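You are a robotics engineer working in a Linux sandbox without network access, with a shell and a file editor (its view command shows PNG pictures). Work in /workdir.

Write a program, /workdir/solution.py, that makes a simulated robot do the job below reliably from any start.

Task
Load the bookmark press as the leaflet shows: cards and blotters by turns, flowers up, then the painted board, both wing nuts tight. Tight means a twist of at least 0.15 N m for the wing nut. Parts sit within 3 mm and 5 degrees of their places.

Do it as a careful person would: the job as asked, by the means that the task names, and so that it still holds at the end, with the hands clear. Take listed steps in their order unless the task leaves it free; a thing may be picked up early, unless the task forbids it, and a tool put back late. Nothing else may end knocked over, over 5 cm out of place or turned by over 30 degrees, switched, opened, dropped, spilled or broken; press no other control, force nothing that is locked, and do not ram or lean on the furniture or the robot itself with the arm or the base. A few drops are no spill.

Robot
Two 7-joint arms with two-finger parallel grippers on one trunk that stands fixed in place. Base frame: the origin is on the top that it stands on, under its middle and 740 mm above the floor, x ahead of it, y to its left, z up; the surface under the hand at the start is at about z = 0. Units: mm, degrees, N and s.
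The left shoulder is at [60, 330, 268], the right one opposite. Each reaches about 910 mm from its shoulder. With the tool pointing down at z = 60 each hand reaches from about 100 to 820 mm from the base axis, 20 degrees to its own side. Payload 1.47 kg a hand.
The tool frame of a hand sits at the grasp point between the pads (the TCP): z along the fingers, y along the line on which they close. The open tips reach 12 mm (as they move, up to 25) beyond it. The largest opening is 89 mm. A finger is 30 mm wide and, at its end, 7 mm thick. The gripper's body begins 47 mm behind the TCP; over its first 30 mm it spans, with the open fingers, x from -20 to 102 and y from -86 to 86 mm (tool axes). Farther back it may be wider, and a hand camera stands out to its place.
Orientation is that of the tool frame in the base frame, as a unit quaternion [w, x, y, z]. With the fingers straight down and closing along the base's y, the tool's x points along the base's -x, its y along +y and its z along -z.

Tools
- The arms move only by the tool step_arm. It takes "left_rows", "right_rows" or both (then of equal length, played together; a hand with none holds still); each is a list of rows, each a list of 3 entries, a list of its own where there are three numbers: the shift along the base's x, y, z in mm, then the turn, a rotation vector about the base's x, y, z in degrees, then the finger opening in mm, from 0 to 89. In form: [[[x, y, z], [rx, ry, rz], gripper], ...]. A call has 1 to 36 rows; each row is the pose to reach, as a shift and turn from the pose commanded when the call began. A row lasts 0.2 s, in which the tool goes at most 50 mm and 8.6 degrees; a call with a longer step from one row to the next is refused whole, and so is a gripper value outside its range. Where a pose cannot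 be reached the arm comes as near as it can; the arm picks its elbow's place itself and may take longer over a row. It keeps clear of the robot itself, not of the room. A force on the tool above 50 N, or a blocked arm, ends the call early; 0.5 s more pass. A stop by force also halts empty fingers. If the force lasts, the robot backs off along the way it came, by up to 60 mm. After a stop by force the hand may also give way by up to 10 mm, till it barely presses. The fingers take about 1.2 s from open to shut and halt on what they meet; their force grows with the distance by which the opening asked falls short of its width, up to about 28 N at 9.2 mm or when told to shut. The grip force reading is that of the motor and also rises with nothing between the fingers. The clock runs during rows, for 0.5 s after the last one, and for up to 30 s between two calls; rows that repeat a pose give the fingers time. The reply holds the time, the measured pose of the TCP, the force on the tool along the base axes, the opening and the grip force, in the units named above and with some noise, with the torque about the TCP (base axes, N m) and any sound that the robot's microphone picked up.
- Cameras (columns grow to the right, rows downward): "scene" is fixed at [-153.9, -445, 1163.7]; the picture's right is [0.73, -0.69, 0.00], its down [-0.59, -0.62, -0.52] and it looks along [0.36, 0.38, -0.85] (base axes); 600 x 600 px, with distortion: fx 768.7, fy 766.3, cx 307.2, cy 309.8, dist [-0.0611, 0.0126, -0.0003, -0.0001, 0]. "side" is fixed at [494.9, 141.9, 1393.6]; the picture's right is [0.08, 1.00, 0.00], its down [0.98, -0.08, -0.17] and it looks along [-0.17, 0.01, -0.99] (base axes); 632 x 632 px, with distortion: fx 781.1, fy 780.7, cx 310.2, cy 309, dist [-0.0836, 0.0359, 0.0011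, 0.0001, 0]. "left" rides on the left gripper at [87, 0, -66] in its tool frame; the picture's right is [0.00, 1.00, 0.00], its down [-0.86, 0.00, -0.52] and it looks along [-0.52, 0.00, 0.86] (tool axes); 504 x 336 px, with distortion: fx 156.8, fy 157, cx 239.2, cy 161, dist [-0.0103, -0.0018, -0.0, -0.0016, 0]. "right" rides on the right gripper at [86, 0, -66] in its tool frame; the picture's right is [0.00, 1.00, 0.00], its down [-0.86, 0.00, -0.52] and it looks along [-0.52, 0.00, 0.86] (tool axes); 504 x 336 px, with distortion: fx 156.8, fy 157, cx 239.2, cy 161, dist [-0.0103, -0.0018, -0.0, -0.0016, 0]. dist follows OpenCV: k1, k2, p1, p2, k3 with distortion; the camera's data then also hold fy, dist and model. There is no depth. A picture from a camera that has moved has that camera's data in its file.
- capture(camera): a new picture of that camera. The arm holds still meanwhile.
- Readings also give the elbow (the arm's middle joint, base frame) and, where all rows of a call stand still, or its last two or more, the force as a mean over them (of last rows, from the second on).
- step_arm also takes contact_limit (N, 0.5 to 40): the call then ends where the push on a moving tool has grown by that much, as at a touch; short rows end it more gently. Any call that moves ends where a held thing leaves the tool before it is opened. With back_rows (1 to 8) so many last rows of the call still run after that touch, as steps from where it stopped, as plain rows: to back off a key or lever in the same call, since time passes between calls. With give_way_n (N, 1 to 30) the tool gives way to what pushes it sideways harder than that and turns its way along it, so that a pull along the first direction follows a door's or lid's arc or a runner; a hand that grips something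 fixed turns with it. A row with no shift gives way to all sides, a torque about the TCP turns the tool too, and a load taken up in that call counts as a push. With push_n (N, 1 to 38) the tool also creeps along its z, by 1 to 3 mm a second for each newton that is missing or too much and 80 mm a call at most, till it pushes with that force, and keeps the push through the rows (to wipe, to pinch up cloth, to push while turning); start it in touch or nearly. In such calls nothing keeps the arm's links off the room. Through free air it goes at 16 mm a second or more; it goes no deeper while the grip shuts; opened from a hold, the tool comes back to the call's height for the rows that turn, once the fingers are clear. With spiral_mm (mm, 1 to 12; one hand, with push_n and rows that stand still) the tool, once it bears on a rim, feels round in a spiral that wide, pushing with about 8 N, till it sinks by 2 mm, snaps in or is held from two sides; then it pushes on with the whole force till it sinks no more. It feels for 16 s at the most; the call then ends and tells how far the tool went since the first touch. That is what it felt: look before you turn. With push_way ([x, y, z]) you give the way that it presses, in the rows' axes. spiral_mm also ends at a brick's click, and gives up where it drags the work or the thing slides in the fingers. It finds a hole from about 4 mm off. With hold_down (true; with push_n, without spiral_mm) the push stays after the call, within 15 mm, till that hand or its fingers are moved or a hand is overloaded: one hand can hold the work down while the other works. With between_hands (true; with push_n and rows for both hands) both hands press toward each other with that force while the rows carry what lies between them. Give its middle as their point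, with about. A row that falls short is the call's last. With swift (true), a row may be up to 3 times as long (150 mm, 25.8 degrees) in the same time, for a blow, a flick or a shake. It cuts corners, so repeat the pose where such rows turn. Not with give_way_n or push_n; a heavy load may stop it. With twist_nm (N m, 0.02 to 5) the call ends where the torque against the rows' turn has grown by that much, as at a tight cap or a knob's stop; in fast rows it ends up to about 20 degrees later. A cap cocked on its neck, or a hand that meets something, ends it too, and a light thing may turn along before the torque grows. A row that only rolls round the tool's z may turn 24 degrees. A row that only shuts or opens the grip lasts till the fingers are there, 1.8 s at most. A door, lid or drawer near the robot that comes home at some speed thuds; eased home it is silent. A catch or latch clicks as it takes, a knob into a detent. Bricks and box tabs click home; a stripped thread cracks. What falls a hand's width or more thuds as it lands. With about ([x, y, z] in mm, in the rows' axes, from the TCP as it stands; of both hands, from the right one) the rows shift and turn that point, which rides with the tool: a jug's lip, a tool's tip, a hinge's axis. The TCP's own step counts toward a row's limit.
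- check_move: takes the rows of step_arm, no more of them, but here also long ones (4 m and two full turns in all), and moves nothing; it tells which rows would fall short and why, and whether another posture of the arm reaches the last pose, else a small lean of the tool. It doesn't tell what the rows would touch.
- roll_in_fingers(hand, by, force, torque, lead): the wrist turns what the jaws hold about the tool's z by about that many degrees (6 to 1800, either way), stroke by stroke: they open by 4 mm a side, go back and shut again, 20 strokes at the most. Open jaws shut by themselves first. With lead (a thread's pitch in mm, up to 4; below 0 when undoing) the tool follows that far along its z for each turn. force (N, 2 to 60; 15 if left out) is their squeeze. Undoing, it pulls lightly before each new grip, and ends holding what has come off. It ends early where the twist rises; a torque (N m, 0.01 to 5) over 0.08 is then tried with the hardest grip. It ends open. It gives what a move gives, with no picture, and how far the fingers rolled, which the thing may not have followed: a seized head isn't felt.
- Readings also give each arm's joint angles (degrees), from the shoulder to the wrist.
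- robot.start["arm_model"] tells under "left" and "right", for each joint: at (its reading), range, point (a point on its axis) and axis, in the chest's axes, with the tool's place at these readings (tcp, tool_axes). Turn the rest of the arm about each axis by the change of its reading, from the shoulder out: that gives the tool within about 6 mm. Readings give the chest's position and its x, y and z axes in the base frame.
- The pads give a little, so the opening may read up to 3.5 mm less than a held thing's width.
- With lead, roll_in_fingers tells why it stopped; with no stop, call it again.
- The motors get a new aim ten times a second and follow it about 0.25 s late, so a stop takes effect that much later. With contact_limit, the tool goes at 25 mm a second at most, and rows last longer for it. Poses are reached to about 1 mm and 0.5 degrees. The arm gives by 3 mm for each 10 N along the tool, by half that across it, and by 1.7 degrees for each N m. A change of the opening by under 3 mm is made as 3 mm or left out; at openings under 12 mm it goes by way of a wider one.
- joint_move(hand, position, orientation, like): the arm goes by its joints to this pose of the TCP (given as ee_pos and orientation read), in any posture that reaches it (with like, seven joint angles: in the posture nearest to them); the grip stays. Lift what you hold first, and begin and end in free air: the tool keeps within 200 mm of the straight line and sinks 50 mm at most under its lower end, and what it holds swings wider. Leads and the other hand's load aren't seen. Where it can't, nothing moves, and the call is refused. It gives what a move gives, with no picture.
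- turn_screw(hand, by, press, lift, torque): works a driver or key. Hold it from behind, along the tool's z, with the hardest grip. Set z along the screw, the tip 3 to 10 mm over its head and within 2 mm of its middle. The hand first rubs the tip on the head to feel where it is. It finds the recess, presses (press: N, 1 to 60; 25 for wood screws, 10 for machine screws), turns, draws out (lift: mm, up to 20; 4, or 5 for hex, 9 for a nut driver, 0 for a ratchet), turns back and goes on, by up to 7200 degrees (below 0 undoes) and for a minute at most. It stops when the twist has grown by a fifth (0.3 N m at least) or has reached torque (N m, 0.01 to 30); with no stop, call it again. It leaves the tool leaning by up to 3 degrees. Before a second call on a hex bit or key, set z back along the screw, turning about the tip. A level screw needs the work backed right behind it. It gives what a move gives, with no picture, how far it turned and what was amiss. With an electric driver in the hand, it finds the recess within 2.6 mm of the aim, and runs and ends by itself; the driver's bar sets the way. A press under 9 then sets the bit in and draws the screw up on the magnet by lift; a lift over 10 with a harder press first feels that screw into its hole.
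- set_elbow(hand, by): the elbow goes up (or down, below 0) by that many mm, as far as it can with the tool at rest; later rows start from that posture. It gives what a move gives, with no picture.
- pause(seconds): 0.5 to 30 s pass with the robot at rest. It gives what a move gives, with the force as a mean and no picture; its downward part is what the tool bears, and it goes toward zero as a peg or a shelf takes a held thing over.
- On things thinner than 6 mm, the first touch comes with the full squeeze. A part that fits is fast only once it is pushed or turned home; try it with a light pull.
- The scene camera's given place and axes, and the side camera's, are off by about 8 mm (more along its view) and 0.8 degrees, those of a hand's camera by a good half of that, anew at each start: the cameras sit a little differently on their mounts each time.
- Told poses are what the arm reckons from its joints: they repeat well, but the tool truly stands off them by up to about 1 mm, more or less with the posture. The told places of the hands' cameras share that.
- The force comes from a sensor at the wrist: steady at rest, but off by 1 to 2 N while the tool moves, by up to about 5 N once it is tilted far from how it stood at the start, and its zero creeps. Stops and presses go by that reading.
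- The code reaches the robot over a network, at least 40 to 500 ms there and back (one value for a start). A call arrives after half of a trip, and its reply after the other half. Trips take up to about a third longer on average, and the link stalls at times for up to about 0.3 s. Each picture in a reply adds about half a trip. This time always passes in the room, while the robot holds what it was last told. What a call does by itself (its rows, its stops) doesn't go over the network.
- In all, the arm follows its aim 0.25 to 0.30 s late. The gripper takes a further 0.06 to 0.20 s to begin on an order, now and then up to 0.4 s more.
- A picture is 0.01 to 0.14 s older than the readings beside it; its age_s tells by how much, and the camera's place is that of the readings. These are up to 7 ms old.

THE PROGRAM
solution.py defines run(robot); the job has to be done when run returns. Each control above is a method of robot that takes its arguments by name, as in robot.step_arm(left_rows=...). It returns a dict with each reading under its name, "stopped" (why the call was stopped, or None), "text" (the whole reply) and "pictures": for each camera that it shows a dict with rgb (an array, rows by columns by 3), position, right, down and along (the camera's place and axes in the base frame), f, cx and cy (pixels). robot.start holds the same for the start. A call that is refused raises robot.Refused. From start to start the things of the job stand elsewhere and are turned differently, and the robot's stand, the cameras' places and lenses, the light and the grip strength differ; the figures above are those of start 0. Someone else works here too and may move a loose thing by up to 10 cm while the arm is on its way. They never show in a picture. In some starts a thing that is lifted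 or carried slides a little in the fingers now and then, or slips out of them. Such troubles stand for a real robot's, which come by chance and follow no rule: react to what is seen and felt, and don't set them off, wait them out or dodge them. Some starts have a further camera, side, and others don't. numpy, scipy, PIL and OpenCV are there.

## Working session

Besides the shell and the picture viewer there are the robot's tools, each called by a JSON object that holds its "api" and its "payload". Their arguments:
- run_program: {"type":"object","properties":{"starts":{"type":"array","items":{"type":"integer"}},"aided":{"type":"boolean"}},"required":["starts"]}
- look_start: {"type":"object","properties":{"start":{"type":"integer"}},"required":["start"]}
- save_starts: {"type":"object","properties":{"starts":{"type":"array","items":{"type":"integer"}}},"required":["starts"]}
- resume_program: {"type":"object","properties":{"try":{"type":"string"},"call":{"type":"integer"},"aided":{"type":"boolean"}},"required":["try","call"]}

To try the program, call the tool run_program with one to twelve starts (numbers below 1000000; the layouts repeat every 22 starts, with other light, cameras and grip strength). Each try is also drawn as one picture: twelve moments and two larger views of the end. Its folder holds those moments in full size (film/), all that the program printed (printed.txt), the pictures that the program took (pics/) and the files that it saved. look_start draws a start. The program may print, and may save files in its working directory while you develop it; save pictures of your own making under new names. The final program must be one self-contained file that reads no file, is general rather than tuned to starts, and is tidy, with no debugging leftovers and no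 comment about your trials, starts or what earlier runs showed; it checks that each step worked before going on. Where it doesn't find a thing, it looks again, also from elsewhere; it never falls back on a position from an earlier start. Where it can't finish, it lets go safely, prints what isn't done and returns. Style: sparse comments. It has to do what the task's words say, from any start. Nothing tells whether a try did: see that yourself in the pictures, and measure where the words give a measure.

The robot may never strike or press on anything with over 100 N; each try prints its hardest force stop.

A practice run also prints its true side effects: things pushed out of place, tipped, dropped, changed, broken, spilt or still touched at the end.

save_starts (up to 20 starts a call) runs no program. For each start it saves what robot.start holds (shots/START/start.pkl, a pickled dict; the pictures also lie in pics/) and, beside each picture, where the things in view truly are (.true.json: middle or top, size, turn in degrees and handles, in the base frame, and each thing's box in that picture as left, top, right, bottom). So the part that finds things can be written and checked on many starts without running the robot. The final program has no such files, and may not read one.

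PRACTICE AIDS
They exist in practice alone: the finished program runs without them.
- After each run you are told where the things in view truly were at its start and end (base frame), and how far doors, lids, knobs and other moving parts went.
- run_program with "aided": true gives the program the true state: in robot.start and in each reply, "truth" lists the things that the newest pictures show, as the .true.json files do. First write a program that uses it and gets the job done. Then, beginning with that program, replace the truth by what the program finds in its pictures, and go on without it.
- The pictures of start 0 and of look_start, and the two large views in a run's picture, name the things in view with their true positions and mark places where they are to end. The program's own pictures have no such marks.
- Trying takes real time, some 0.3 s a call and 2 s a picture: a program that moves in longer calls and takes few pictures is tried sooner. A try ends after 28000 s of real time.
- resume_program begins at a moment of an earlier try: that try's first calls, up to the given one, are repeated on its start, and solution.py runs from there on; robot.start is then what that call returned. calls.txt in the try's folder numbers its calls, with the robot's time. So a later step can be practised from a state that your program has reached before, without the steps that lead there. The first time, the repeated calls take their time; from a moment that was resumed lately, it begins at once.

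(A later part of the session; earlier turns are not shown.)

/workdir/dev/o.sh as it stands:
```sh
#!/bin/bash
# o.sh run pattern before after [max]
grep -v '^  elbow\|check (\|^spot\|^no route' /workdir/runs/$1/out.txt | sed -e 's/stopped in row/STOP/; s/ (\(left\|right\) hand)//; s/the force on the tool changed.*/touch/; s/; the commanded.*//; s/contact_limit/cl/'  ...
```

{"api": "run_program", "payload": {"starts": [0,5,7,8,18,1,2,3,9,10,13,15], "aided": true}}

```text
start 0: the program ran to its end; ended at 1602 s after 963 calls; force stops 0; side effects: none; picture: runs/022_start0/film.png
truly, at the start (base frame, mm): press base middle [313.0, 151.0, 25.0], turned -97.0 degrees; corrugated card middle [217.0, 442.0, 20.0], turned -90.0 degrees; daisy blotter middle [294.0, -108.0, 19.0], turned -90.0 degrees; corrugated card middle [303.0, 442.0, 20.0], turned -90.0 degrees; fern blotter middle [380.0, -108.0, 20.0], turned -90.0 degrees; corrugated card middle [389.0, 442.0, 20.0], turned -90.0 degrees; painted board middle [440.0, -132.0, 25.0], turned 71.0 degrees; wing nut middle [147.0, 35.0, 5.0], turned 45.0 degrees; wing nut middle [217.0, -220.0, 12.0], turned -166.0 degrees; blotter tray middle [356.0, -108.0, 9.0], turned -90.0 degrees; bookmark press leaflet middle [624.0, 150.0, 133.0], turned -90.0 degrees
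truly, at the end (base frame, mm): press base middle [309.0, 151.0, 25.0], turned -97.0 degrees; corrugated card middle [310.0, 151.0, 29.0], turned 83.0 degrees; daisy blotter middle [309.0, 151.0, 19.0], turned -97.0 degrees; corrugated card middle [309.0, 151.0, 22.0], turned -97.0 degrees; fern blotter middle [310.0, 151.0, 26.0], turned -97.0 degrees; corrugated card middle [309.0, 151.0, 16.0], turned -97.0 degrees; painted board middle [310.0, 150.0, 37.0], turned -97.0 degrees; wing nut middle [300.0, 69.0, 52.0], turned -14.0 degrees; wing nut middle [319.0, 232.0, 52.0], turned -80.0 degrees; card tray middle [303.0, 442.0, 9.0], turned -90.0 degrees
Looking again: the left hand did not arrive (stopped in row 11 (left hand): the held thing left the tool; the commanded pose is now the measured one).
Looking again: the right hand did not arrive (stopped in row 21 (right hand): the held thing left the tool; the commanded pose is now the measured one).
Looking again: the left hand did not arrive (stopped in row 4 (left hand): the held thing left the tool; the commanded pose is now the measured one).
The press is loaded and both wing nuts are tight.

start 5: the program ran to its end; ended at 1494 s after 964 calls; force stops 0; side effects: none; picture: runs/022_start5/film.png
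truly, at the start (base frame, mm): press base middle [72.0, 130.0, 25.0], turned 1.0 degrees; corrugated card middle [210.0, 468.0, 20.0], turned -95.0 degrees; daisy blotter middle [243.0, -80.0, 19.0], turned -90.0 degrees; corrugated card middle [296.0, 461.0, 20.0], turned -95.0 degrees; fern blotter middle [329.0, -80.0, 19.0], turned -90.0 degrees; corrugated card middle [381.0, 454.0, 20.0], turned -95.0 degrees; painted board middle [416.0, -134.0, 25.0], turned 162.0 degrees; wing nut middle [200.0, 61.0, 9.0], turned -16.0 degrees; wing nut middle [37.0, -142.0, 5.0], turned -144.0 degrees; bookmark press leaflet middle [574.0, 200.0, 133.0], turned -90.0 degrees; blotter tray middle [305.0, -80.0, 9.0], turned -90.0 degrees
truly, at the end (base frame, mm): press base middle [288.0, 202.0, 25.0], turned 23.0 degrees; corrugated card middle [288.0, 202.0, 29.0], turned -157.0 degrees; daisy blotter middle [288.0, 202.0, 19.0], turned -157.0 degrees; corrugated card middle [288.0, 202.0, 22.0], turned -157.0 degrees; fern blotter middle [288.0, 202.0, 26.0], turned -157.0 degrees; corrugated card middle [288.0, 202.0, 16.0], turned -157.0 degrees; painted board middle [288.0, 202.0, 37.0], turned -157.0 degrees; wing nut middle [363.0, 235.0, 52.0], turned 50.0 degrees; wing nut middle [212.0, 170.0, 52.0], turned -35.0 degrees; card tray middle [296.0, 461.0, 9.0], turned -95.0 degrees
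Looking again: the left hand did not arrive (stopped in row 6 (left hand): the held thing left the tool; the commanded pose is now the measured one).
The press is loaded and both wing nuts are tight.

start 7: the program ran to its end; ended at 1707 s after 1494 calls; force stops 0; side effects: none; picture: runs/022_start7/film.png
truly, at the start (base frame, mm): press base middle [292.0, 150.0, 25.0], turned -17.0 degrees; corrugated card middle [130.0, 530.0, 20.0], turned -91.0 degrees; daisy blotter middle [219.0, -72.0, 19.0], turned -94.0 degrees; corrugated card middle [216.0, 529.0, 20.0], turned -91.0 degrees; fern blotter middle [305.0, -78.0, 19.0], turned -94.0 degrees; corrugated card middle [302.0, 528.0, 20.0], turned -91.0 degrees; painted board middle [337.0, -56.0, 26.0], turned 13.0 degrees; wing nut middle [137.0, 151.0, 5.0], turned -65.0 degrees; wing nut middle [152.0, -96.0, 11.0], turned -74.0 degrees; bookmark press leaflet middle [567.0, 166.0, 133.0], turned -88.0 degrees; blotter tray middle [281.0, -77.0, 9.0], turned -94.0 degrees
truly, at the end (base frame, mm): press base middle [292.0, 144.0, 25.0], turned -12.0 degrees; corrugated card middle [292.0, 144.0, 29.0], turned 168.0 degrees; daisy blotter middle [292.0, 144.0, 19.0], turned 169.0 degrees; corrugated card middle [292.0, 144.0, 22.0], turned 169.0 degrees; fern blotter middle [292.0, 144.0, 26.0], turned 168.0 degrees; corrugated card middle [291.0, 144.0, 16.0], turned 168.0 degrees; painted board middle [292.0, 144.0, 37.0], turned -12.0 degrees; wing nut middle [494.0, -104.0, 10.0], turned 80.0 degrees; wing nut middle [372.0, 127.0, 52.0], turned 22.0 degrees; card tray middle [216.0, 529.0, 9.0], turned -91.0 degrees
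Looking again: the press is not as it should be.
Looking again: the fern slipped out.
Looking again: the nut does not stand between the fingers.
Looking again: the right hand did not arrive (stopped in row 18 (right hand): the held thing left the tool; the commanded pose is now the measured one).
Looking again: the right hand finds no way there.
Looking again: the left hand finds no way there.
Looking again: the left hand finds no way there.
Looking again: the left hand finds no way there.
Looking again: the left hand finds no way there.
Looking again: the left hand finds no way there.
Looking again: the left hand finds no way there.
Stopped: the left hand finds no way there. Not done: the second wing nut.

start 8: the program ran to its end; ended at 1484 s after 984 calls; force stops 0; side effects: none; picture: runs/022_start8/film.png
truly, at the start (base frame, mm): press base middle [231.0, 222.0, 25.0], turned 94.0 degrees; corrugated card middle [231.0, 544.0, 20.0], turned -102.0 degrees; daisy blotter middle [293.0, -80.0, 19.0], turned -90.0 degrees; corrugated card middle [315.0, 526.0, 20.0], turned -102.0 degrees; fern blotter middle [379.0, -80.0, 19.0], turned -90.0 degrees; corrugated card middle [399.0, 508.0, 20.0], turned -102.0 degrees; painted board middle [467.0, -106.0, 24.0], turned 81.0 degrees; wing nut middle [186.0, 31.0, 8.0], turned 33.0 degrees; wing nut middle [169.0, -71.0, 5.0], turned 103.0 degrees; bookmark press leaflet middle [624.0, 200.0, 133.0], turned -90.0 degrees; blotter tray middle [355.0, -80.0, 9.0], turned -90.0 degrees
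truly, at the end (base frame, mm): press base middle [272.0, 223.0, 25.0], turned 92.0 degrees; corrugated card middle [272.0, 223.0, 29.0], turned 92.0 degrees; daisy blotter middle [272.0, 223.0, 19.0], turned -88.0 degrees; corrugated card middle [272.0, 223.0, 22.0], turned -88.0 degrees; fern blotter middle [273.0, 223.0, 26.0], turned -88.0 degrees; corrugated card middle [272.0, 223.0, 16.0], turned -88.0 degrees; painted board middle [272.0, 222.0, 37.0], turned -88.0 degrees; wing nut middle [270.0, 304.0, 52.0], turned 60.0 degrees; wing nut middle [274.0, 141.0, 52.0], turned -64.0 degrees; card tray middle [315.0, 526.0, 9.0], turned -102.0 degrees
The press is loaded and both wing nuts are tight.

start 18: the program ran to its end; ended at 2457 s after 2155 calls; force stops 0; side effects: none; picture: runs/022_start18/film.png
truly, at the start (base frame, mm): press base middle [349.0, -154.0, 25.0], turned 91.0 degrees; corrugated card middle [186.0, 107.0, 20.0], turned -84.0 degrees; daisy blotter middle [271.0, -471.0, 19.0], turned -89.0 degrees; corrugated card middle [272.0, 117.0, 20.0], turned -84.0 degrees; fern blotter middle [357.0, -470.0, 24.0], turned -89.0 degrees; corrugated card middle [357.0, 127.0, 20.0], turned -84.0 degrees; painted board middle [412.0, -542.0, 24.0], turned 84.0 degrees; wing nut middle [211.0, -443.0, 11.0], turned -77.0 degrees; wing nut middle [218.0, -620.0, 9.0], turned -57.0 degrees; bookmark press leaflet middle [618.0, -201.0, 133.0], turned -93.0 degrees; card tray middle [272.0, 117.0, 9.0], turned -84.0 degrees
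truly, at the end (base frame, mm): press base middle [336.0, -156.0, 25.0], turned 100.0 degrees; corrugated card middle [335.0, -155.0, 29.0], turned -81.0 degrees; daisy blotter middle [335.0, -155.0, 19.0], turned -81.0 degrees; corrugated card middle [335.0, -155.0, 22.0], turned -80.0 degrees; fern blotter middle [336.0, -155.0, 26.0], turned -81.0 degrees; corrugated card middle [336.0, -155.0, 16.0], turned -81.0 degrees; painted board middle [335.0, -155.0, 37.0], turned -80.0 degrees; wing nut middle [361.0, -306.0, 10.0], turned 76.0 degrees; wing nut middle [350.0, -237.0, 52.0], turned -120.0 degrees; blotter tray middle [333.0, -475.0, 9.0], turned -88.0 degrees
Looking again: the right hand did not arrive (stopped in row 9 (right hand): the held thing left the tool; the commanded pose is now the measured one).
Looking again: the right hand did not arrive (stopped in row 11 (right hand): the held thing left the tool; the commanded pose is now the measured one).
Looking again: the nut is not where it should be.
Looking again: the right hand did not arrive (stopped in row 4 (right hand): the held thing left the tool; the commanded pose is now the measured one).
Looking again: the right hand did not arrive (stopped in row 8 (right hand): the held thing left the tool; the commanded pose is now the measured one).
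Looking again: the right hand did not arrive (stopped in row 11 (right hand): the held thing left the tool; the commanded pose is now the measured one).
Looking again: the right hand finds no way there.
Looking again: the right hand finds no way there.
Looking again: the right hand finds no way there.
Looking again: the left hand finds no way there.
Looking again: the right hand finds no way there.
Stopped: the left hand finds no way there. Not done: the second wing nut.

start 1: the program ran to its end; ended at 1097 s after 696 calls; force stops 0; side effects: none; picture: runs/022_start1/film.png
truly, at the start (base frame, mm): press base middle [350.0, 131.0, 25.0], turned -116.0 degrees; corrugated card middle [222.0, 461.0, 20.0], turned -102.0 degrees; daisy blotter middle [293.0, -130.0, 19.0], turned -90.0 degrees; corrugated card middle [306.0, 442.0, 20.0], turned -102.0 degrees; fern blotter middle [379.0, -130.0, 19.0], turned -90.0 degrees; corrugated card middle [390.0, 423.0, 20.0], turned -102.0 degrees; painted board middle [481.0, -165.0, 25.0], turned -34.0 degrees; wing nut middle [196.0, 147.0, 5.0], turned -19.0 degrees; wing nut middle [145.0, -154.0, 5.0], turned 147.0 degrees; blotter tray middle [355.0, -130.0, 9.0], turned -90.0 degrees; bookmark press leaflet middle [624.0, 148.0, 133.0], turned -90.0 degrees
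truly, at the end (base frame, mm): press base middle [359.0, 128.0, 25.0], turned -111.0 degrees; corrugated card middle [360.0, 128.0, 29.0], turned 69.0 degrees; daisy blotter middle [360.0, 128.0, 19.0], turned -111.0 degrees; corrugated card middle [360.0, 128.0, 22.0], turned -111.0 degrees; fern blotter middle [360.0, 128.0, 26.0], turned -111.0 degrees; corrugated card middle [360.0, 128.0, 16.0], turned -111.0 degrees; painted board middle [360.0, 128.0, 37.0], turned 69.0 degrees; wing nut middle [388.0, 204.0, 52.0], turned 20.0 degrees; wing nut middle [330.0, 51.0, 52.0], turned 116.0 degrees; card tray middle [306.0, 442.0, 9.0], turned -102.0 degrees
The press is loaded and both wing nuts are tight.

start 2: the program ran to its end; ended at 1660 s after 1164 calls; force stops 0; side effects: none; picture: runs/022_start2/film.png
truly, at the start (base frame, mm): press base middle [324.0, 97.0, 25.0], turned 17.0 degrees; corrugated card middle [242.0, 450.0, 20.0], turned -100.0 degrees; daisy blotter middle [259.0, -184.0, 19.0], turned -77.0 degrees; corrugated card middle [327.0, 436.0, 20.0], turned -100.0 degrees; fern blotter middle [343.0, -167.0, 19.0], turned -76.0 degrees; corrugated card middle [412.0, 422.0, 20.0], turned -100.0 degrees; painted board middle [348.0, -111.0, 26.0], turned -165.0 degrees; wing nut middle [199.0, -84.0, 11.0], turned -169.0 degrees; wing nut middle [170.0, -273.0, 9.0], turned -15.0 degrees; bookmark press leaflet middle [623.0, 36.0, 133.0], turned -87.0 degrees; blotter tray middle [319.0, -172.0, 9.0], turned -77.0 degrees
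truly, at the end (base frame, mm): press base middle [323.0, 97.0, 25.0], turned 17.0 degrees; corrugated card middle [322.0, 97.0, 29.0], turned -163.0 degrees; daisy blotter middle [323.0, 98.0, 19.0], turned -163.0 degrees; corrugated card middle [322.0, 98.0, 22.0], turned -163.0 degrees; fern blotter middle [322.0, 98.0, 26.0], turned 17.0 degrees; corrugated card middle [322.0, 97.0, 16.0], turned -162.0 degrees; painted board middle [344.0, -235.0, 12.0], turned -167.0 degrees; wing nut middle [201.0, -68.0, 11.0], turned -170.0 degrees; wing nut middle [171.0, -279.0, 5.0], turned -21.0 degrees; card tray middle [327.0, 436.0, 9.0], turned -100.0 degrees
Looking again: the right hand did not arrive (stopped in row 9 (right hand): the held thing left the tool; the commanded pose is now the measured one).
Looking again: the board does not lie still.
Looking again: the board does not lie still.
Looking again: the board does not lie still.
Looking again: the board does not stay in the fingers.
Looking again: the board does not lie still.
Looking again: the board does not stay in the fingers.
Stopped: the board does not lie still. Not done: layer 6 (board), the first wing nut, the second wing nut.

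start 3: the program ran to its end; ended at 1925 s after 1031 calls; force stops 0; side effects: none; picture: runs/022_start3/film.png
truly, at the start (base frame, mm): press base middle [305.0, 145.0, 25.0], turned -171.0 degrees; corrugated card middle [242.0, 462.0, 20.0], turned -78.0 degrees; daisy blotter middle [211.0, -82.0, 19.0], turned -104.0 degrees; corrugated card middle [326.0, 479.0, 20.0], turned -78.0 degrees; fern blotter middle [295.0, -102.0, 19.0], turned -104.0 degrees; corrugated card middle [410.0, 497.0, 20.0], turned -78.0 degrees; painted board middle [442.0, -166.0, 19.0], turned -15.0 degrees; wing nut middle [145.0, -27.0, 12.0], turned -121.0 degrees; wing nut middle [140.0, -133.0, 11.0], turned 90.0 degrees; bookmark press leaflet middle [631.0, 132.0, 133.0], turned -90.0 degrees; blotter tray middle [272.0, -96.0, 9.0], turned -104.0 degrees
truly, at the end (base frame, mm): press base middle [299.0, 161.0, 25.0], turned -161.0 degrees; corrugated card middle [298.0, 161.0, 29.0], turned -161.0 degrees; daisy blotter middle [299.0, 162.0, 19.0], turned -161.0 degrees; corrugated card middle [299.0, 161.0, 22.0], turned -161.0 degrees; fern blotter middle [299.0, 162.0, 26.0], turned -161.0 degrees; corrugated card middle [299.0, 162.0, 16.0], turned -161.0 degrees; painted board middle [298.0, 161.0, 37.0], turned 19.0 degrees; wing nut middle [376.0, 188.0, 52.0], turned 94.0 degrees; wing nut middle [221.0, 135.0, 52.0], turned -29.0 degrees; card tray middle [326.0, 479.0, 9.0], turned -78.0 degrees
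Looking again: the nut does not stand up.
The press is loaded and both wing nuts are tight.

start 9: the program ran to its end; ended at 1310 s after 832 calls; force stops 0; side effects: none; picture: runs/022_start9/film.png
truly, at the start (base frame, mm): press base middle [175.0, -132.0, 25.0], turned 6.0 degrees; corrugated card middle [201.0, 101.0, 20.0], turned -77.0 degrees; daisy blotter middle [293.0, -330.0, 19.0], turned -90.0 degrees; corrugated card middle [285.0, 119.0, 20.0], turned -77.0 degrees; fern blotter middle [379.0, -330.0, 19.0], turned -90.0 degrees; corrugated card middle [368.0, 138.0, 20.0], turned -77.0 degrees; painted board middle [435.0, -441.0, 20.0], turned -104.0 degrees; wing nut middle [153.0, -267.0, 5.0], turned 110.0 degrees; wing nut middle [178.0, -521.0, 5.0], turned 131.0 degrees; blotter tray middle [355.0, -330.0, 9.0], turned -90.0 degrees; bookmark press leaflet middle [624.0, -50.0, 133.0], turned -90.0 degrees; card tray middle [285.0, 119.0, 9.0], turned -77.0 degrees
truly, at the end (base frame, mm): press base middle [136.0, -109.0, 25.0], turned 13.0 degrees; corrugated card middle [136.0, -108.0, 29.0], turned 13.0 degrees; daisy blotter middle [136.0, -108.0, 19.0], turned 13.0 degrees; corrugated card middle [136.0, -108.0, 22.0], turned -167.0 degrees; fern blotter middle [136.0, -109.0, 26.0], turned 13.0 degrees; corrugated card middle [136.0, -108.0, 16.0], turned -167.0 degrees; painted board middle [137.0, -108.0, 37.0], turned 13.0 degrees; wing nut middle [216.0, -91.0, 52.0], turned -69.0 degrees; wing nut middle [56.0, -127.0, 52.0], turned 132.0 degrees; blotter tray middle [355.0, -330.0, 9.0], turned -90.0 degrees
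Looking again: the left hand finds no way there.
The press is loaded and both wing nuts are tight.

start 10: the program ran to its end; ended at 1298 s after 768 calls; force stops 0; side effects: none; picture: runs/022_start10/film.png
truly, at the start (base frame, mm): press base middle [209.0, 113.0, 25.0], turned 24.0 degrees; corrugated card middle [217.0, 453.0, 20.0], turned -87.0 degrees; daisy blotter middle [293.0, -130.0, 19.0], turned -90.0 degrees; corrugated card middle [303.0, 457.0, 20.0], turned -87.0 degrees; fern blotter middle [379.0, -131.0, 25.0], turned -90.0 degrees; corrugated card middle [389.0, 461.0, 20.0], turned -87.0 degrees; painted board middle [425.0, -216.0, 22.0], turned 22.0 degrees; wing nut middle [216.0, -93.0, 12.0], turned -92.0 degrees; wing nut middle [83.0, -182.0, 5.0], turned -124.0 degrees; blotter tray middle [355.0, -130.0, 9.0], turned -90.0 degrees; bookmark press leaflet middle [624.0, 150.0, 133.0], turned -90.0 degrees
truly, at the end (base frame, mm): press base middle [204.0, 121.0, 25.0], turned 32.0 degrees; corrugated card middle [204.0, 121.0, 22.0], turned -148.0 degrees; daisy blotter middle [204.0, 121.0, 19.0], turned 32.0 degrees; corrugated card middle [204.0, 121.0, 29.0], turned -148.0 degrees; fern blotter middle [204.0, 121.0, 26.0], turned 32.0 degrees; corrugated card middle [204.0, 122.0, 16.0], turned -148.0 degrees; painted board middle [205.0, 122.0, 37.0], turned 32.0 degrees; wing nut middle [135.0, 78.0, 52.0], turned -64.0 degrees; wing nut middle [274.0, 164.0, 52.0], turned 100.0 degrees; card tray middle [303.0, 457.0, 9.0], turned -87.0 degrees
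The press is loaded and both wing nuts are tight.

start 13: the program ran to its end; ended at 1248 s after 862 calls; force stops 0; side effects: none; picture: runs/022_start13/film.png
truly, at the start (base frame, mm): press base middle [229.0, -92.0, 25.0], turned 41.0 degrees; corrugated card middle [200.0, 171.0, 20.0], turned -88.0 degrees; daisy blotter middle [293.0, -430.0, 19.0], turned -90.0 degrees; corrugated card middle [286.0, 173.0, 20.0], turned -88.0 degrees; fern blotter middle [379.0, -430.0, 19.0], turned -90.0 degrees; corrugated card middle [372.0, 176.0, 20.0], turned -88.0 degrees; painted board middle [417.0, -411.0, 26.0], turned 69.0 degrees; wing nut middle [220.0, -314.0, 12.0], turned 162.0 degrees; wing nut middle [123.0, -604.0, 5.0], turned 106.0 degrees; bookmark press leaflet middle [614.0, -46.0, 133.0], turned -91.0 degrees; blotter tray middle [355.0, -430.0, 9.0], turned -90.0 degrees; card tray middle [286.0, 173.0, 9.0], turned -88.0 degrees
truly, at the end (base frame, mm): press base middle [231.0, -94.0, 25.0], turned 51.0 degrees; corrugated card middle [230.0, -94.0, 22.0], turned -129.0 degrees; daisy blotter middle [230.0, -93.0, 19.0], turned 51.0 degrees; corrugated card middle [230.0, -94.0, 29.0], turned -129.0 degrees; fern blotter middle [230.0, -94.0, 26.0], turned 51.0 degrees; corrugated card middle [230.0, -93.0, 16.0], turned -129.0 degrees; painted board middle [230.0, -94.0, 37.0], turned -129.0 degrees; wing nut middle [283.0, -30.0, 52.0], turned -71.0 degrees; wing nut middle [179.0, -158.0, 52.0], turned -68.0 degrees; blotter tray middle [356.0, -431.0, 9.0], turned -90.0 degrees
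Looking again: the nut does not stand between the fingers.
The press is loaded and both wing nuts are tight.

start 15: the program ran to its end; ended at 1877 s after 1457 calls; force stops 0; side effects: none; picture: runs/022_start15/film.png
truly, at the start (base frame, mm): press base middle [388.0, -115.0, 25.0], turned -149.0 degrees; corrugated card middle [196.0, 136.0, 20.0], turned -95.0 degrees; daisy blotter middle [293.0, -430.0, 19.0], turned -90.0 degrees; corrugated card middle [282.0, 128.0, 20.0], turned -95.0 degrees; fern blotter middle [379.0, -430.0, 19.0], turned -90.0 degrees; corrugated card middle [368.0, 120.0, 20.0], turned -95.0 degrees; painted board middle [406.0, -452.0, 26.0], turned 102.0 degrees; wing nut middle [153.0, -346.0, 5.0], turned 10.0 degrees; wing nut middle [363.0, -635.0, 5.0], turned 23.0 degrees; bookmark press leaflet middle [625.0, -166.0, 133.0], turned -91.0 degrees; card tray middle [282.0, 128.0, 9.0], turned -95.0 degrees; blotter tray middle [355.0, -430.0, 9.0], turned -90.0 degrees
truly, at the end (base frame, mm): press base middle [383.0, -105.0, 25.0], turned -141.0 degrees; corrugated card middle [383.0, -104.0, 29.0], turned -141.0 degrees; daisy blotter middle [382.0, -104.0, 19.0], turned 39.0 degrees; corrugated card middle [383.0, -104.0, 22.0], turned -141.0 degrees; fern blotter middle [383.0, -104.0, 26.0], turned 39.0 degrees; corrugated card middle [382.0, -104.0, 16.0], turned -141.0 degrees; painted board middle [383.0, -104.0, 37.0], turned -141.0 degrees; wing nut middle [153.0, -346.0, 5.0], turned 10.0 degrees; wing nut middle [318.0, -156.0, 52.0], turned 167.0 degrees; blotter tray middle [355.0, -430.0, 9.0], turned -90.0 degrees
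Looking again: the right hand did not arrive (out of reach).
Looking again: the right hand did not arrive (stopped in row 3 (right hand): the held thing left the tool; the commanded pose is now the measured one).
Looking again: the right hand did not arrive (out of reach).
Looking again: the right hand did not arrive (out of reach).
Looking again: the right hand did not arrive (stopped in row 2 (right hand): the arm was blocked (arm near the robot's body); the commanded pose is now the measured one).
Looking again: the right hand did not arrive (stopped in row 1 (right hand): the arm was blocked (hand on the robot's body); the commanded pose is now the measured one).
Looking again: the right hand did not arrive (stopped in row 1 (right hand): the arm was blocked (arm near the robot's body); the commanded pose is now the measured one).
Looking again: the left hand did not arrive (out of reach).
Looking again: the left hand did not arrive (out of reach).
Looking again: the left hand did not arrive (out of reach).
Looking again: the left hand did not arrive (out of reach).
Looking again: the right hand did not arrive (out of reach).
Stopped: the right hand did not arrive (stopped in row 1 (right hand): the arm was blocked (arm near the robot's body); the commanded pose is now the measured one). Not done: the second wing nut.
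```

```bash
cd /workdir; cp -r dev/src dev/src_022; dev/o.sh 022_start2 'STEP layer 6' 0 150 | cut -c1-170
```

```text
STEP layer 6 (board) real 666
  l 552.5 [ 329.5 600.1 330.2 -135.23 -0.26 0.02] 88.7 [-0.4, 0.2, -0.3] 0.03   
  joints [-44.98 -18.86 -0. 119.22 0.01 79.64 0.02] [-44.3 -18.8 -0.6 119.1 -0.2 79.8 0.4]
  r 559.0 [ 314.8 95.9 130.1 -163.2 -0.08 -0.24] 88.7 [0.2, 0.3, 0.2] -0.01   
  raised [ 17.5 16.1 43.7 119.1 -14.1 50. 52.4] [ 315. 95.9 130.1 -163.2 -0.1 -0.13] #79
  r 563.9 [291.7 57.6 130.4 157.04 0.29 0.29] 88.7 [0.1, 0.2, -0.3] -0.01    #80
fit board 2 [322.56 98.18 32.04 17. -0.17 0.1 ] 0.77 0.99 0.0
fit board 2 [322.61 97.95 31.29 16.9 -0.11 0.02] 0.92 0.99 0.0
fit card 2 [322.57 97.74 30.41 16.92 -0.23 -0.01] 0.93 0.99 1.0
bolts 22 22
press right 5 [322.57 97.74 31. 16.92 0. 0. ]  ('T', [323.0, 97.0, 25.0], 17.0, 0)
  r 567.4 [ 326.2 100.4 79.6 -163.09 -0.03 0.23] 88.7 [0.1, 0.1, 0.0] -0.01   
  raised [ 29.4 21.3 30.1 119. -15.6 43.5 52.5] [ 326.2 99.9 79.8 -163.2 -0.03 0.23]
  r 570.6 [ 325.6 99.6 51.1 -163.2 -0.03 0.23] 88.7 [0.3, 0.2, 0.0] -0.01 {'cl': 3}   #81
sight [ 0.31 0.38 -0.69 -0.21 0.14 -0.01] 0.94
  r 575.1 [ 458.5 -348.3 109.5 -165.07 0.04 -0.34] 88.7 [-0.2, 0.3, 0.0] -0.01    #82
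  r 578.0 [ 438.7 -388.8 109.7 154.93 0.15 -0.39] 88.7 [0.1, 0.2, 0.0] 0.0    #83
fit board 2 [ 467.81 -349.36 12.2 -165.63 0.38 1.46] 0.87 1.0 0.58
sheet [ 467.81 -349.36 12.2 -165.63 0.38 1.46] ('T', [467.0, -350.0, 6.0], -165.0, 0)
  r 581.4 [ 471.5 -348.3 70.7 -165.64 0.44 0.17] 66.0 [0.4, -0.1, -0.2] 0.0   
grasp [-4. 0.33 12.8 -0. -0. -1.46] [0. 0. 0. 0. 0. 0. 0. 0. 0. 0. 0. 0. 0. 0. 0. 0. 0. 0.] #84
fit board 1 [ 467.59 -349.77 11.97 -165.48 0.37 1.45] 1.0 1.0 0.58
  r 583.3 [ 471.5 -348.5 46.8 -165.64 0.44 0.17] 66.0 [0.0, -0.2, 0.0] -0.01   
  r 585.3 [ 471.9 -348.3 25.2 -165.64 0.44 0.17] 66.0 [0.4, 0.0, -0.3] 0.0 {'cl': 4}  
  r 586.7 [ 471.8 -348.3 25.3 -165.64 0.44 0.17] 56.1 [0.3, 0.2, 0.0] 0.02   
  r 588.1 [ 471.2 -348.2 50.4 -165.64 0.45 0.06] 56.1 [0.2, 0.0, -1.0] -0.01   
  r 590.8 [ 349.5 -157.9 86.6 -164.71 -0.05 0.34] 51.1 [0.3, -0.2, -0.3] 0.0  STOP 9: the held thing left the tool
TROUBLE the right hand did not arrive (STOP 9: the held thing left the tool
  r 592.2 [ 349.7 -157.9 86.8 -164.6 0.08 0.24] 51.1 [0.1, -0.4, -0.1] -0.01   
  r 593.8 [ 349.7 -157.9 86.8 -164.6 0.08 0.24] 69.1 [0.1, -0.3, -0.3] -0.01   
  r 595.0 [ 349.1 -158. 117. -164.71 0.2 0.26] 69.1 [-0.2, -0.2, 0.0] -0.01   
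  r 598.4 [ 384.8 -516.4 330.5 149.98 0.22 -0.06] 69.1 [0.2, -0.1, -0.2] -0.01   
  r 600.0 [ 385. -515.7 330.4 150.09 0.22 -0.06] 88.7 [0.3, -0.1, -0.2] 0.0   
  r 603.0 [ 342.6 -477.1 224.9 92.23 19.87 0.06] 88.7 [0.1, 0.3, 0.0] -0.01    #85
  r 606.4 [ 362.2 -241.1 230.6 104.85 25.29 0.08] 88.7 [0.0, -0.2, 0.0] -0.01   
  raised [ 8. -28.3 22.1 143.4 -15.4 69.5 108.7] [ 362. -241.8 231.2 104.75 25.27 0.06] #86
  r 610.7 [296.2 -0.2 229.9 105.74 26.38 0.18] 88.7 [0.4, 0.0, -0.3] -0.01    #87
  r 613.6 [213.7 -52.2 159.2 103. 23.91 -0.15] 88.7 [0.2, 0.3, -0.4] -0.02    #88
  r 617.6 [ 385.5 -514. 330.7 149.98 -0.03 -0.11] 88.7 [0.2, -0.1, -0.1] 0.0   
  joints [-29.66 -20.35 -0. 120.52 0. 79.84 0.34] [-29.8 -20.4 0.2 120.5 -0.1 79.8 0.4]
  l 623.0 [339.7 496.5 227.2 -86.24 18.82 -0.12] 88.7 [-0.5, 0.4, -0.2] 0.01   
  raised [-38.1 -35.4 16.5 150.6 -9.6 57.4 74.4] [339.7 496.4 227.7 -86.3 18.64 0.03] #89
  l 627.0 [356.5 251. 239.2 -98.57 19.51 -0.07] 88.7 [-0.3, 0.3, -0.1] 0.0   
  raised [ 5.8 -30.5 19.1 142.8 -9.7 71.2 107.1] [356.5 251.8 239.5 -98.4 19.35 -0.03] #90
  l 631.1 [ 304.7 13. 235.5 -101.29 18.71 -0.13] 88.7 [0.0, 0.0, -0.3] 0.03    #91
  l 633.3 [181.9 52. 164.8 -99.43 17.15 0.06] 88.7 [-0.5, -0.4, -0.3] 0.02    #92
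room (-448.0, 748.0) -698.0 528.0 36.0 0.7367326
  l 640.0 [338.2 37.5 109.7 -80.02 0.1 -0.24] 88.7 [0.2, 0.1, -0.4] 0.04    #93
  l 644.7 [338.7 57.6 109.6 159.96 -0.11 0.02] 88.7 [-0.2, -0.3, -0.2] 0.04   
  l 648.7 [339.6 78.5 110. 39.88 0.04 -0.11] 88.7 [-0.2, 0.2, -0.5] 0.04    #94
fit board 2 [322.27 97.98 31.32 17.1 -0.19 0.03] 0.93 1.0 0.0
fit board 2 [322.42 97.86 30.79 17.1 -0.12 -0.09] 0.95 1.0 0.0
fit card 2 [322.51 97.75 30.32 17.09 -0.11 -0.04] 0.94 1.0 1.0
bolts 23 23
press left 5 [322.51 97.75 31. 17.09 0. 0. ]  ('T', [323.0, 97.0, 25.0], 17.0, 0)
survey True {'board': [[344.0, -256.0, 12.0], [350.0, -158.0, -165.0]]}
  l 654.8 [334.5 350.4 225.1 136.1 0.04 0.11] 88.7 [-0.1, 0.0, -0.4] 0.04   
  l 658.1 [ 329.7 600.6 329.9 -134.97 -0.24 0.27] 88.7 [-0.2, 0.1, -0.6] 0.03   
  r 662.3 [ 313.9 98.5 130.6 -162.98 -0.32 -0.16] 88.7 [-0.3, 0.5, 0.2] 0.0   
  raised [ 17.7 16.4 43.7 118.8 -14.5 50.1 52.7] [ 314. 97.6 129.9 -162.98 -0.1 -0.13] #95
  r 666.4 [292. 56. 130.1 157.04 0.04 -0.36] 88.7 [0.1, 0.0, 0.3] 0.01    #96
fit board 2 [322.66 98.16 32.65 17.06 -0.31 0.12] 0.73 0.99 0.0
fit board 2 [322.79 97.95 31.15 16.93 -0.11 0.01] 0.91 0.99 0.0
fit card 2 [322.75 97.7 30.27 16.95 -0.23 -0.02] 0.93 0.99 1.0
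bolts 22 22
press right 5 [322.75 97.7 31. 16.95 0. 0. ]  ('T', [323.0, 97.0, 25.0], 17.0, 0)
  r 669.8 [ 326.8 99.8 80.3 -162.86 0.1 0.13] 88.7 [0.3, -0.2, 0.6] -0.02   
  raised [ 29.5 21.1 30. 119.2 -15.4 43.3 52. ] [ 326.6 99.2 80.3 -162.98 0.1 0.13]
  r 673.0 [ 326.7 99.4 50.8 -162.98 0.1 0.13] 88.7 [0.0, 0.1, 0.5] 0.0 {'cl': 3}   #97
sight [ 0.16 0.22 -0.55 -0.21 0.14 0. ] 0.94
  r 677.6 [ 334.9 -248.5 129.5 -168.07 0.02 -0.23] 88.7 [0.1, 0.2, 0.5] -0.01    #98
  r 680.3 [ 317.8 -289.6 109.6 151.87 -0. 0. ] 88.7 [0.0, -0.1, 0.3] 0.0    #99
fit board 2 [ 343.33 -254.48 17.95 14.63 -0.7 4.59] 0.51 1.0 0.54
fit board 2 [ 343.33 -254.48 17.94 14.63 -0.7 4.59] 0.51 1.0 0.54
fit board 2 [ 343.33 -254.46 17.92 14.63 -0.69 4.49] 0.51 1.0 0.54
fit board 2 [ 343.33 -254.48 17.96 14.64 -0.7 4.62] 0.51 1.0 0.54
fit board 2 [ 343.34 -254.47 17.94 14.64 -0.67 4.52] 0.51 1.0 0.54
fit board 2 [ 343.31 -254.49 18.01 14.64 -0.75 4.83] 0.51 1.0 0.54
fit board 2 [ 343.24 -254.95 18.82 14.66 -1.04 9.76] 0.48 1.0 0.54
fit board 2 [ 343.46 -254.14 16.73 14.52 -0.22 -0.37] 0.53 1.0 0.55
fit board 2 [ 343.33 -254.52 18.09 14.64 -0.72 5.06] 0.51 1.0 0.54
sheet [ 343.33 -254.48 17.95 14.63 -0.7 4.59] ('T', [343.0, -255.0, 12.0], -165.0, 0)
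  r 685.7 [ 347.5 -253.5 75.5 -165.3 0.61 -0.27] 66.0 [-0.3, -0.1, 0.0] 0.0   
grasp [ 4. 1.02 12.76 180. 0. 4.59] [0. 0. 0. 0. 0. 0. 0. 0. 0. 0. 0. 0. 0. 0. 0. 0. 0. 0.] #100
fit board 1 [ 343.3 -254.84 17.98 14.63 -0.7 4.58] 0.7 1.0 0.58
  r 688.2 [ 347.5 -254.7 52.9 -165.41 0.84 -0.24] 66.0 [0.3, 0.1, 0.2] -0.01   
  r 690.2 [ 347.8 -254.2 37.6 -165.41 0.73 -0.25] 66.0 [0.3, 0.1, 1.0] -0.01 {'cl': 4} STOP 6: touch
  r 692.2 [ 347.6 -253.8 37. -165.41 0.66 -0.61] 66.7 [-1.5, -0.2, 5.6] 0.04 {'push_n': 5}  
  r 694.6 [ 350.3 -252.8 40.5 -165.3 0.84 -0.24] 51.5 [0.7, 2.0, 8.7] -0.04 {'push_n': 8}  
  r 696.4 [ 349.8 -252.9 40.8 -165.3 0.71 -0.14] 66.0 [-0.2, 0.0, 0.4] 0.0   
  r 697.6 [ 347.2 -253.8 66.9 -165.41 0.71 -0.14] 66.0 [0.3, 0.1, 0.3] 0.01   
  r 699.0 [ 347.5 -253.8 66.8 -165.41 0.71 -0.14] 88.7 [0.4, 0.1, 0.4] 0.0   
  r 700.8 [ 334. -251.7 130.3 -165.41 0.21 0.14] 88.7 [0.1, -0.1, 0.2] 0.0    #101
  r 703.5 [ 356.1 -321.1 110.2 174.73 -0.22 0.24] 88.7 [0.1, 0.4, 0.1] 0.0    #102
fit board 2 [ 346.09 -253.58 18.71 13.09 -1.54 12.5 ] 0.72 1.0 0.46
fit board 2 [ 346.08 -253.55 18.7 13.09 -1.55 12.3 ] 0.72 1.0 0.45
fit board 2 [ 346.08 -253.54 18.68 13.08 -1.55 12.3 ] 0.72 1.0 0.45
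fit board 2 [ 346.09 -253.56 18.71 13.09 -1.55 12.31] 0.72 1.0 0.45
fit board 2 [ 346.09 -253.56 18.71 13.09 -1.52 12.34] 0.72 1.0 0.45
fit board 2 [ 346.08 -253.55 18.71 13.08 -1.57 12.29] 0.72 1.0 0.45
fit board 2 [ 346.15 -253.76 18.75 13.06 -1.5 13.72] 0.72 1.0 0.45
fit board 2 [ 346.04 -253.39 18.69 13.15 -1.61 10.76] 0.67 1.0 0.46
fit board 2 [ 349.95 -249.78 65.63 14.35 -21.57 26.2 ] 0.14 0.73 0.36
sheet [ 346.09 -253.58 18.71 13.09 -1.54 12.5 ] ('T', [346.0, -254.0, 12.0], -166.0, 0)
  r 708.2 [ 349.5 -255.1 76.4 -166.73 1.24 -12.57] 66.0 [0.0, 0.2, 0.6] 0.0   
grasp [ 4. 0. 12.8 180. 0. -0. ] [0. 0. 0. 0. 0. 0. 0. 0. 0. 0. 0. 0. 0. 0. 0. 0. 0. 0.] #103
fit board 1 [ 345.8 -251.87 19.39 11.94 -1.5 12.5 ] 0.24 1.0 0.49
  r 710.2 [ 349.4 -255.4 76.4 -166.74 1.35 -12.56] 88.7 [0.3, 0.3, 0.4] 0.02   
  r 711.9 [ 336. -247.7 129.6 -166.79 0.09 0.24] 88.7 [0.1, 0.0, 0.4] 0.0    #104
  r 714.2 [ 359.3 -318.8 109.5 173.12 -0.25 -0.33] 88.7 [0.0, -0.1, 0.4] 0.0    #105
fit board 2 [ 346.14 -253.44 18.85 13.08 -1.54 12.59] 0.73 1.0 0.43
fit board 2 [ 346.11 -253.35 18.82 13.09 -1.56 12.1 ] 0.73 1.0 0.43
fit board 2 [ 346.09 -253.32 18.78 13.07 -1.56 12.11] 0.73 1.0 0.44
fit board 2 [ 346.11 -253.36 18.83 13.09 -1.56 12.11] 0.72 1.0 0.44
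fit board 2 [ 346.12 -253.36 18.83 13.09 -1.53 12.13] 0.73 1.0 0.44
fit board 2 [ 346.11 -253.36 18.83 13.08 -1.58 12.07] 0.73 1.0 0.44
fit board 2 [ 346.2 -253.6 18.91 13.09 -1.52 13.46] 0.73 1.0 0.43
fit board 2 [ 346.02 -253.1 18.72 13.07 -1.63 10.64] 0.72 1.0 0.43
fit board 2 [ 350.68 -248.9 63.86 14.28 -20.67 23.12] 0.16 0.76 0.37
sheet [ 346.14 -253.44 18.85 13.08 -1.54 12.59] ('T', [346.0, -254.0, 12.0], -166.0, 0)
  r 719.1 [ 350.4 -255.3 76.5 -166.77 1.59 -12.65] 66.0 [0.0, -0.2, 0.6] 0.01   
grasp [ 4. 0. 12.8 180. 0. 0. ] [0. 0. 0. 0. 0. 0. 0. 0. 0. 0. 0. 0. 0. 0. 0. 0. 0. 0.] #106
fit board 1 [ 345.58 -251.81 19.55 12.01 -1.5 12.58] 0.21 1.0 0.53
  r 721.2 [ 350.2 -255.3 76.3 -166.78 1.69 -12.52] 88.7 [0.0, -0.2, 0.5] 0.01   
  r 723.1 [ 336.7 -247.7 130.4 -166.9 0.09 0.24] 88.7 [0.2, 0.2, 0.0] 0.0    #107
  r 725.3 [ 359.7 -318.3 109.4 172.89 -0.34 0.14] 88.7 [0.1, -0.3, 0.7] -0.01    #108
fit board 2 [ 346.01 -253.24 18.89 12.94 -1.6 12.91] 0.72 1.0 0.44
fit board 2 [ 345.99 -253.17 18.87 12.94 -1.61 12.51] 0.72 1.0 0.44
fit board 2 [ 345.99 -253.17 18.86 12.94 -1.61 12.51] 0.72 1.0 0.44
fit board 2 [ 345.99 -253.18 18.88 12.94 -1.61 12.52] 0.72 1.0 0.44
fit board 2 [ 346. -253.18 18.88 12.95 -1.58 12.55] 0.72 1.0 0.44
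fit board 2 [ 345.99 -253.18 18.88 12.93 -1.63 12.49] 0.72 1.0 0.44
fit board 2 [ 346.08 -253.41 18.97 12.95 -1.57 13.76] 0.72 1.0 0.43
fit board 2 [ 345.92 -252.96 18.79 12.95 -1.67 11.08] 0.72 1.0 0.44
fit board 2 [ 350.83 -249.62 65.72 15.03 -20.76 30.25] 0.16 0.75 0.41
sheet [ 346.01 -253.24 18.89 12.94 -1.6 12.91] ('T', [346.0, -254.0, 12.0], -166.0, 0)
  r 730.2 [ 350.5 -255.1 76.7 -167.03 1.82 -12.86] 66.0 [0.1, 0.0, 0.4] 0.01   
grasp [ 4. -0. 12.8 180. -0. -0. ] [0. 0. 0. 0. 0. 0. 0. 0. 0. 0. 0. 0. 0. 0. 0. 0. 0. 0.] #109
fit board 1 [ 345.74 -251.78 19.64 11.78 -1.55 12.91] 0.27 1.0 0.5
  r 732.5 [ 350.3 -255.2 76.6 -167.02 1.8 -12.74] 88.7 [0.1, 0.1, 0.3] 0.01   
  r 734.3 [ 336.6 -247.3 130.2 -167.14 0.1 0.13] 88.7 [0.2, -0.1, 0.6] 0.0    #110
  r 736.5 [ 359.3 -317.9 109.5 172.78 -0.01 -0.23] 88.7 [-0.5, 0.1, 0.4] 0.0    #111
fit board 2 [ 345.92 -253.42 18.59 13.02 -1.53 12.87] 0.71 1.0 0.43
fit board 2 [ 345.89 -253.33 18.55 13.02 -1.55 12.36] 0.71 1.0 0.44
fit board 2 [ 345.88 -253.32 18.54 13.02 -1.55 12.35] 0.71 1.0 0.44
fit board 2 [ 345.89 -253.33 18.57 13.02 -1.55 12.37] 0.71 1.0 0.44
fit board 2 [ 345.89 -253.33 18.57 13.03 -1.52 12.39] 0.71 1.0 0.44
fit board 2 [ 345.88 -253.33 18.56 13.01 -1.57 12.34] 0.71 1.0 0.44
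fit board 2 [ 345.98 -253.6 18.67 13.04 -1.5 13.77] 0.71 1.0 0.44
fit board 2 [ 345.82 -253.11 18.48 13.02 -1.62 11.01] 0.71 1.0 0.44
fit board 2 [ 350.57 -249.45 63.73 14.61 -20.08 26.16] 0.16 0.76 0.38
```

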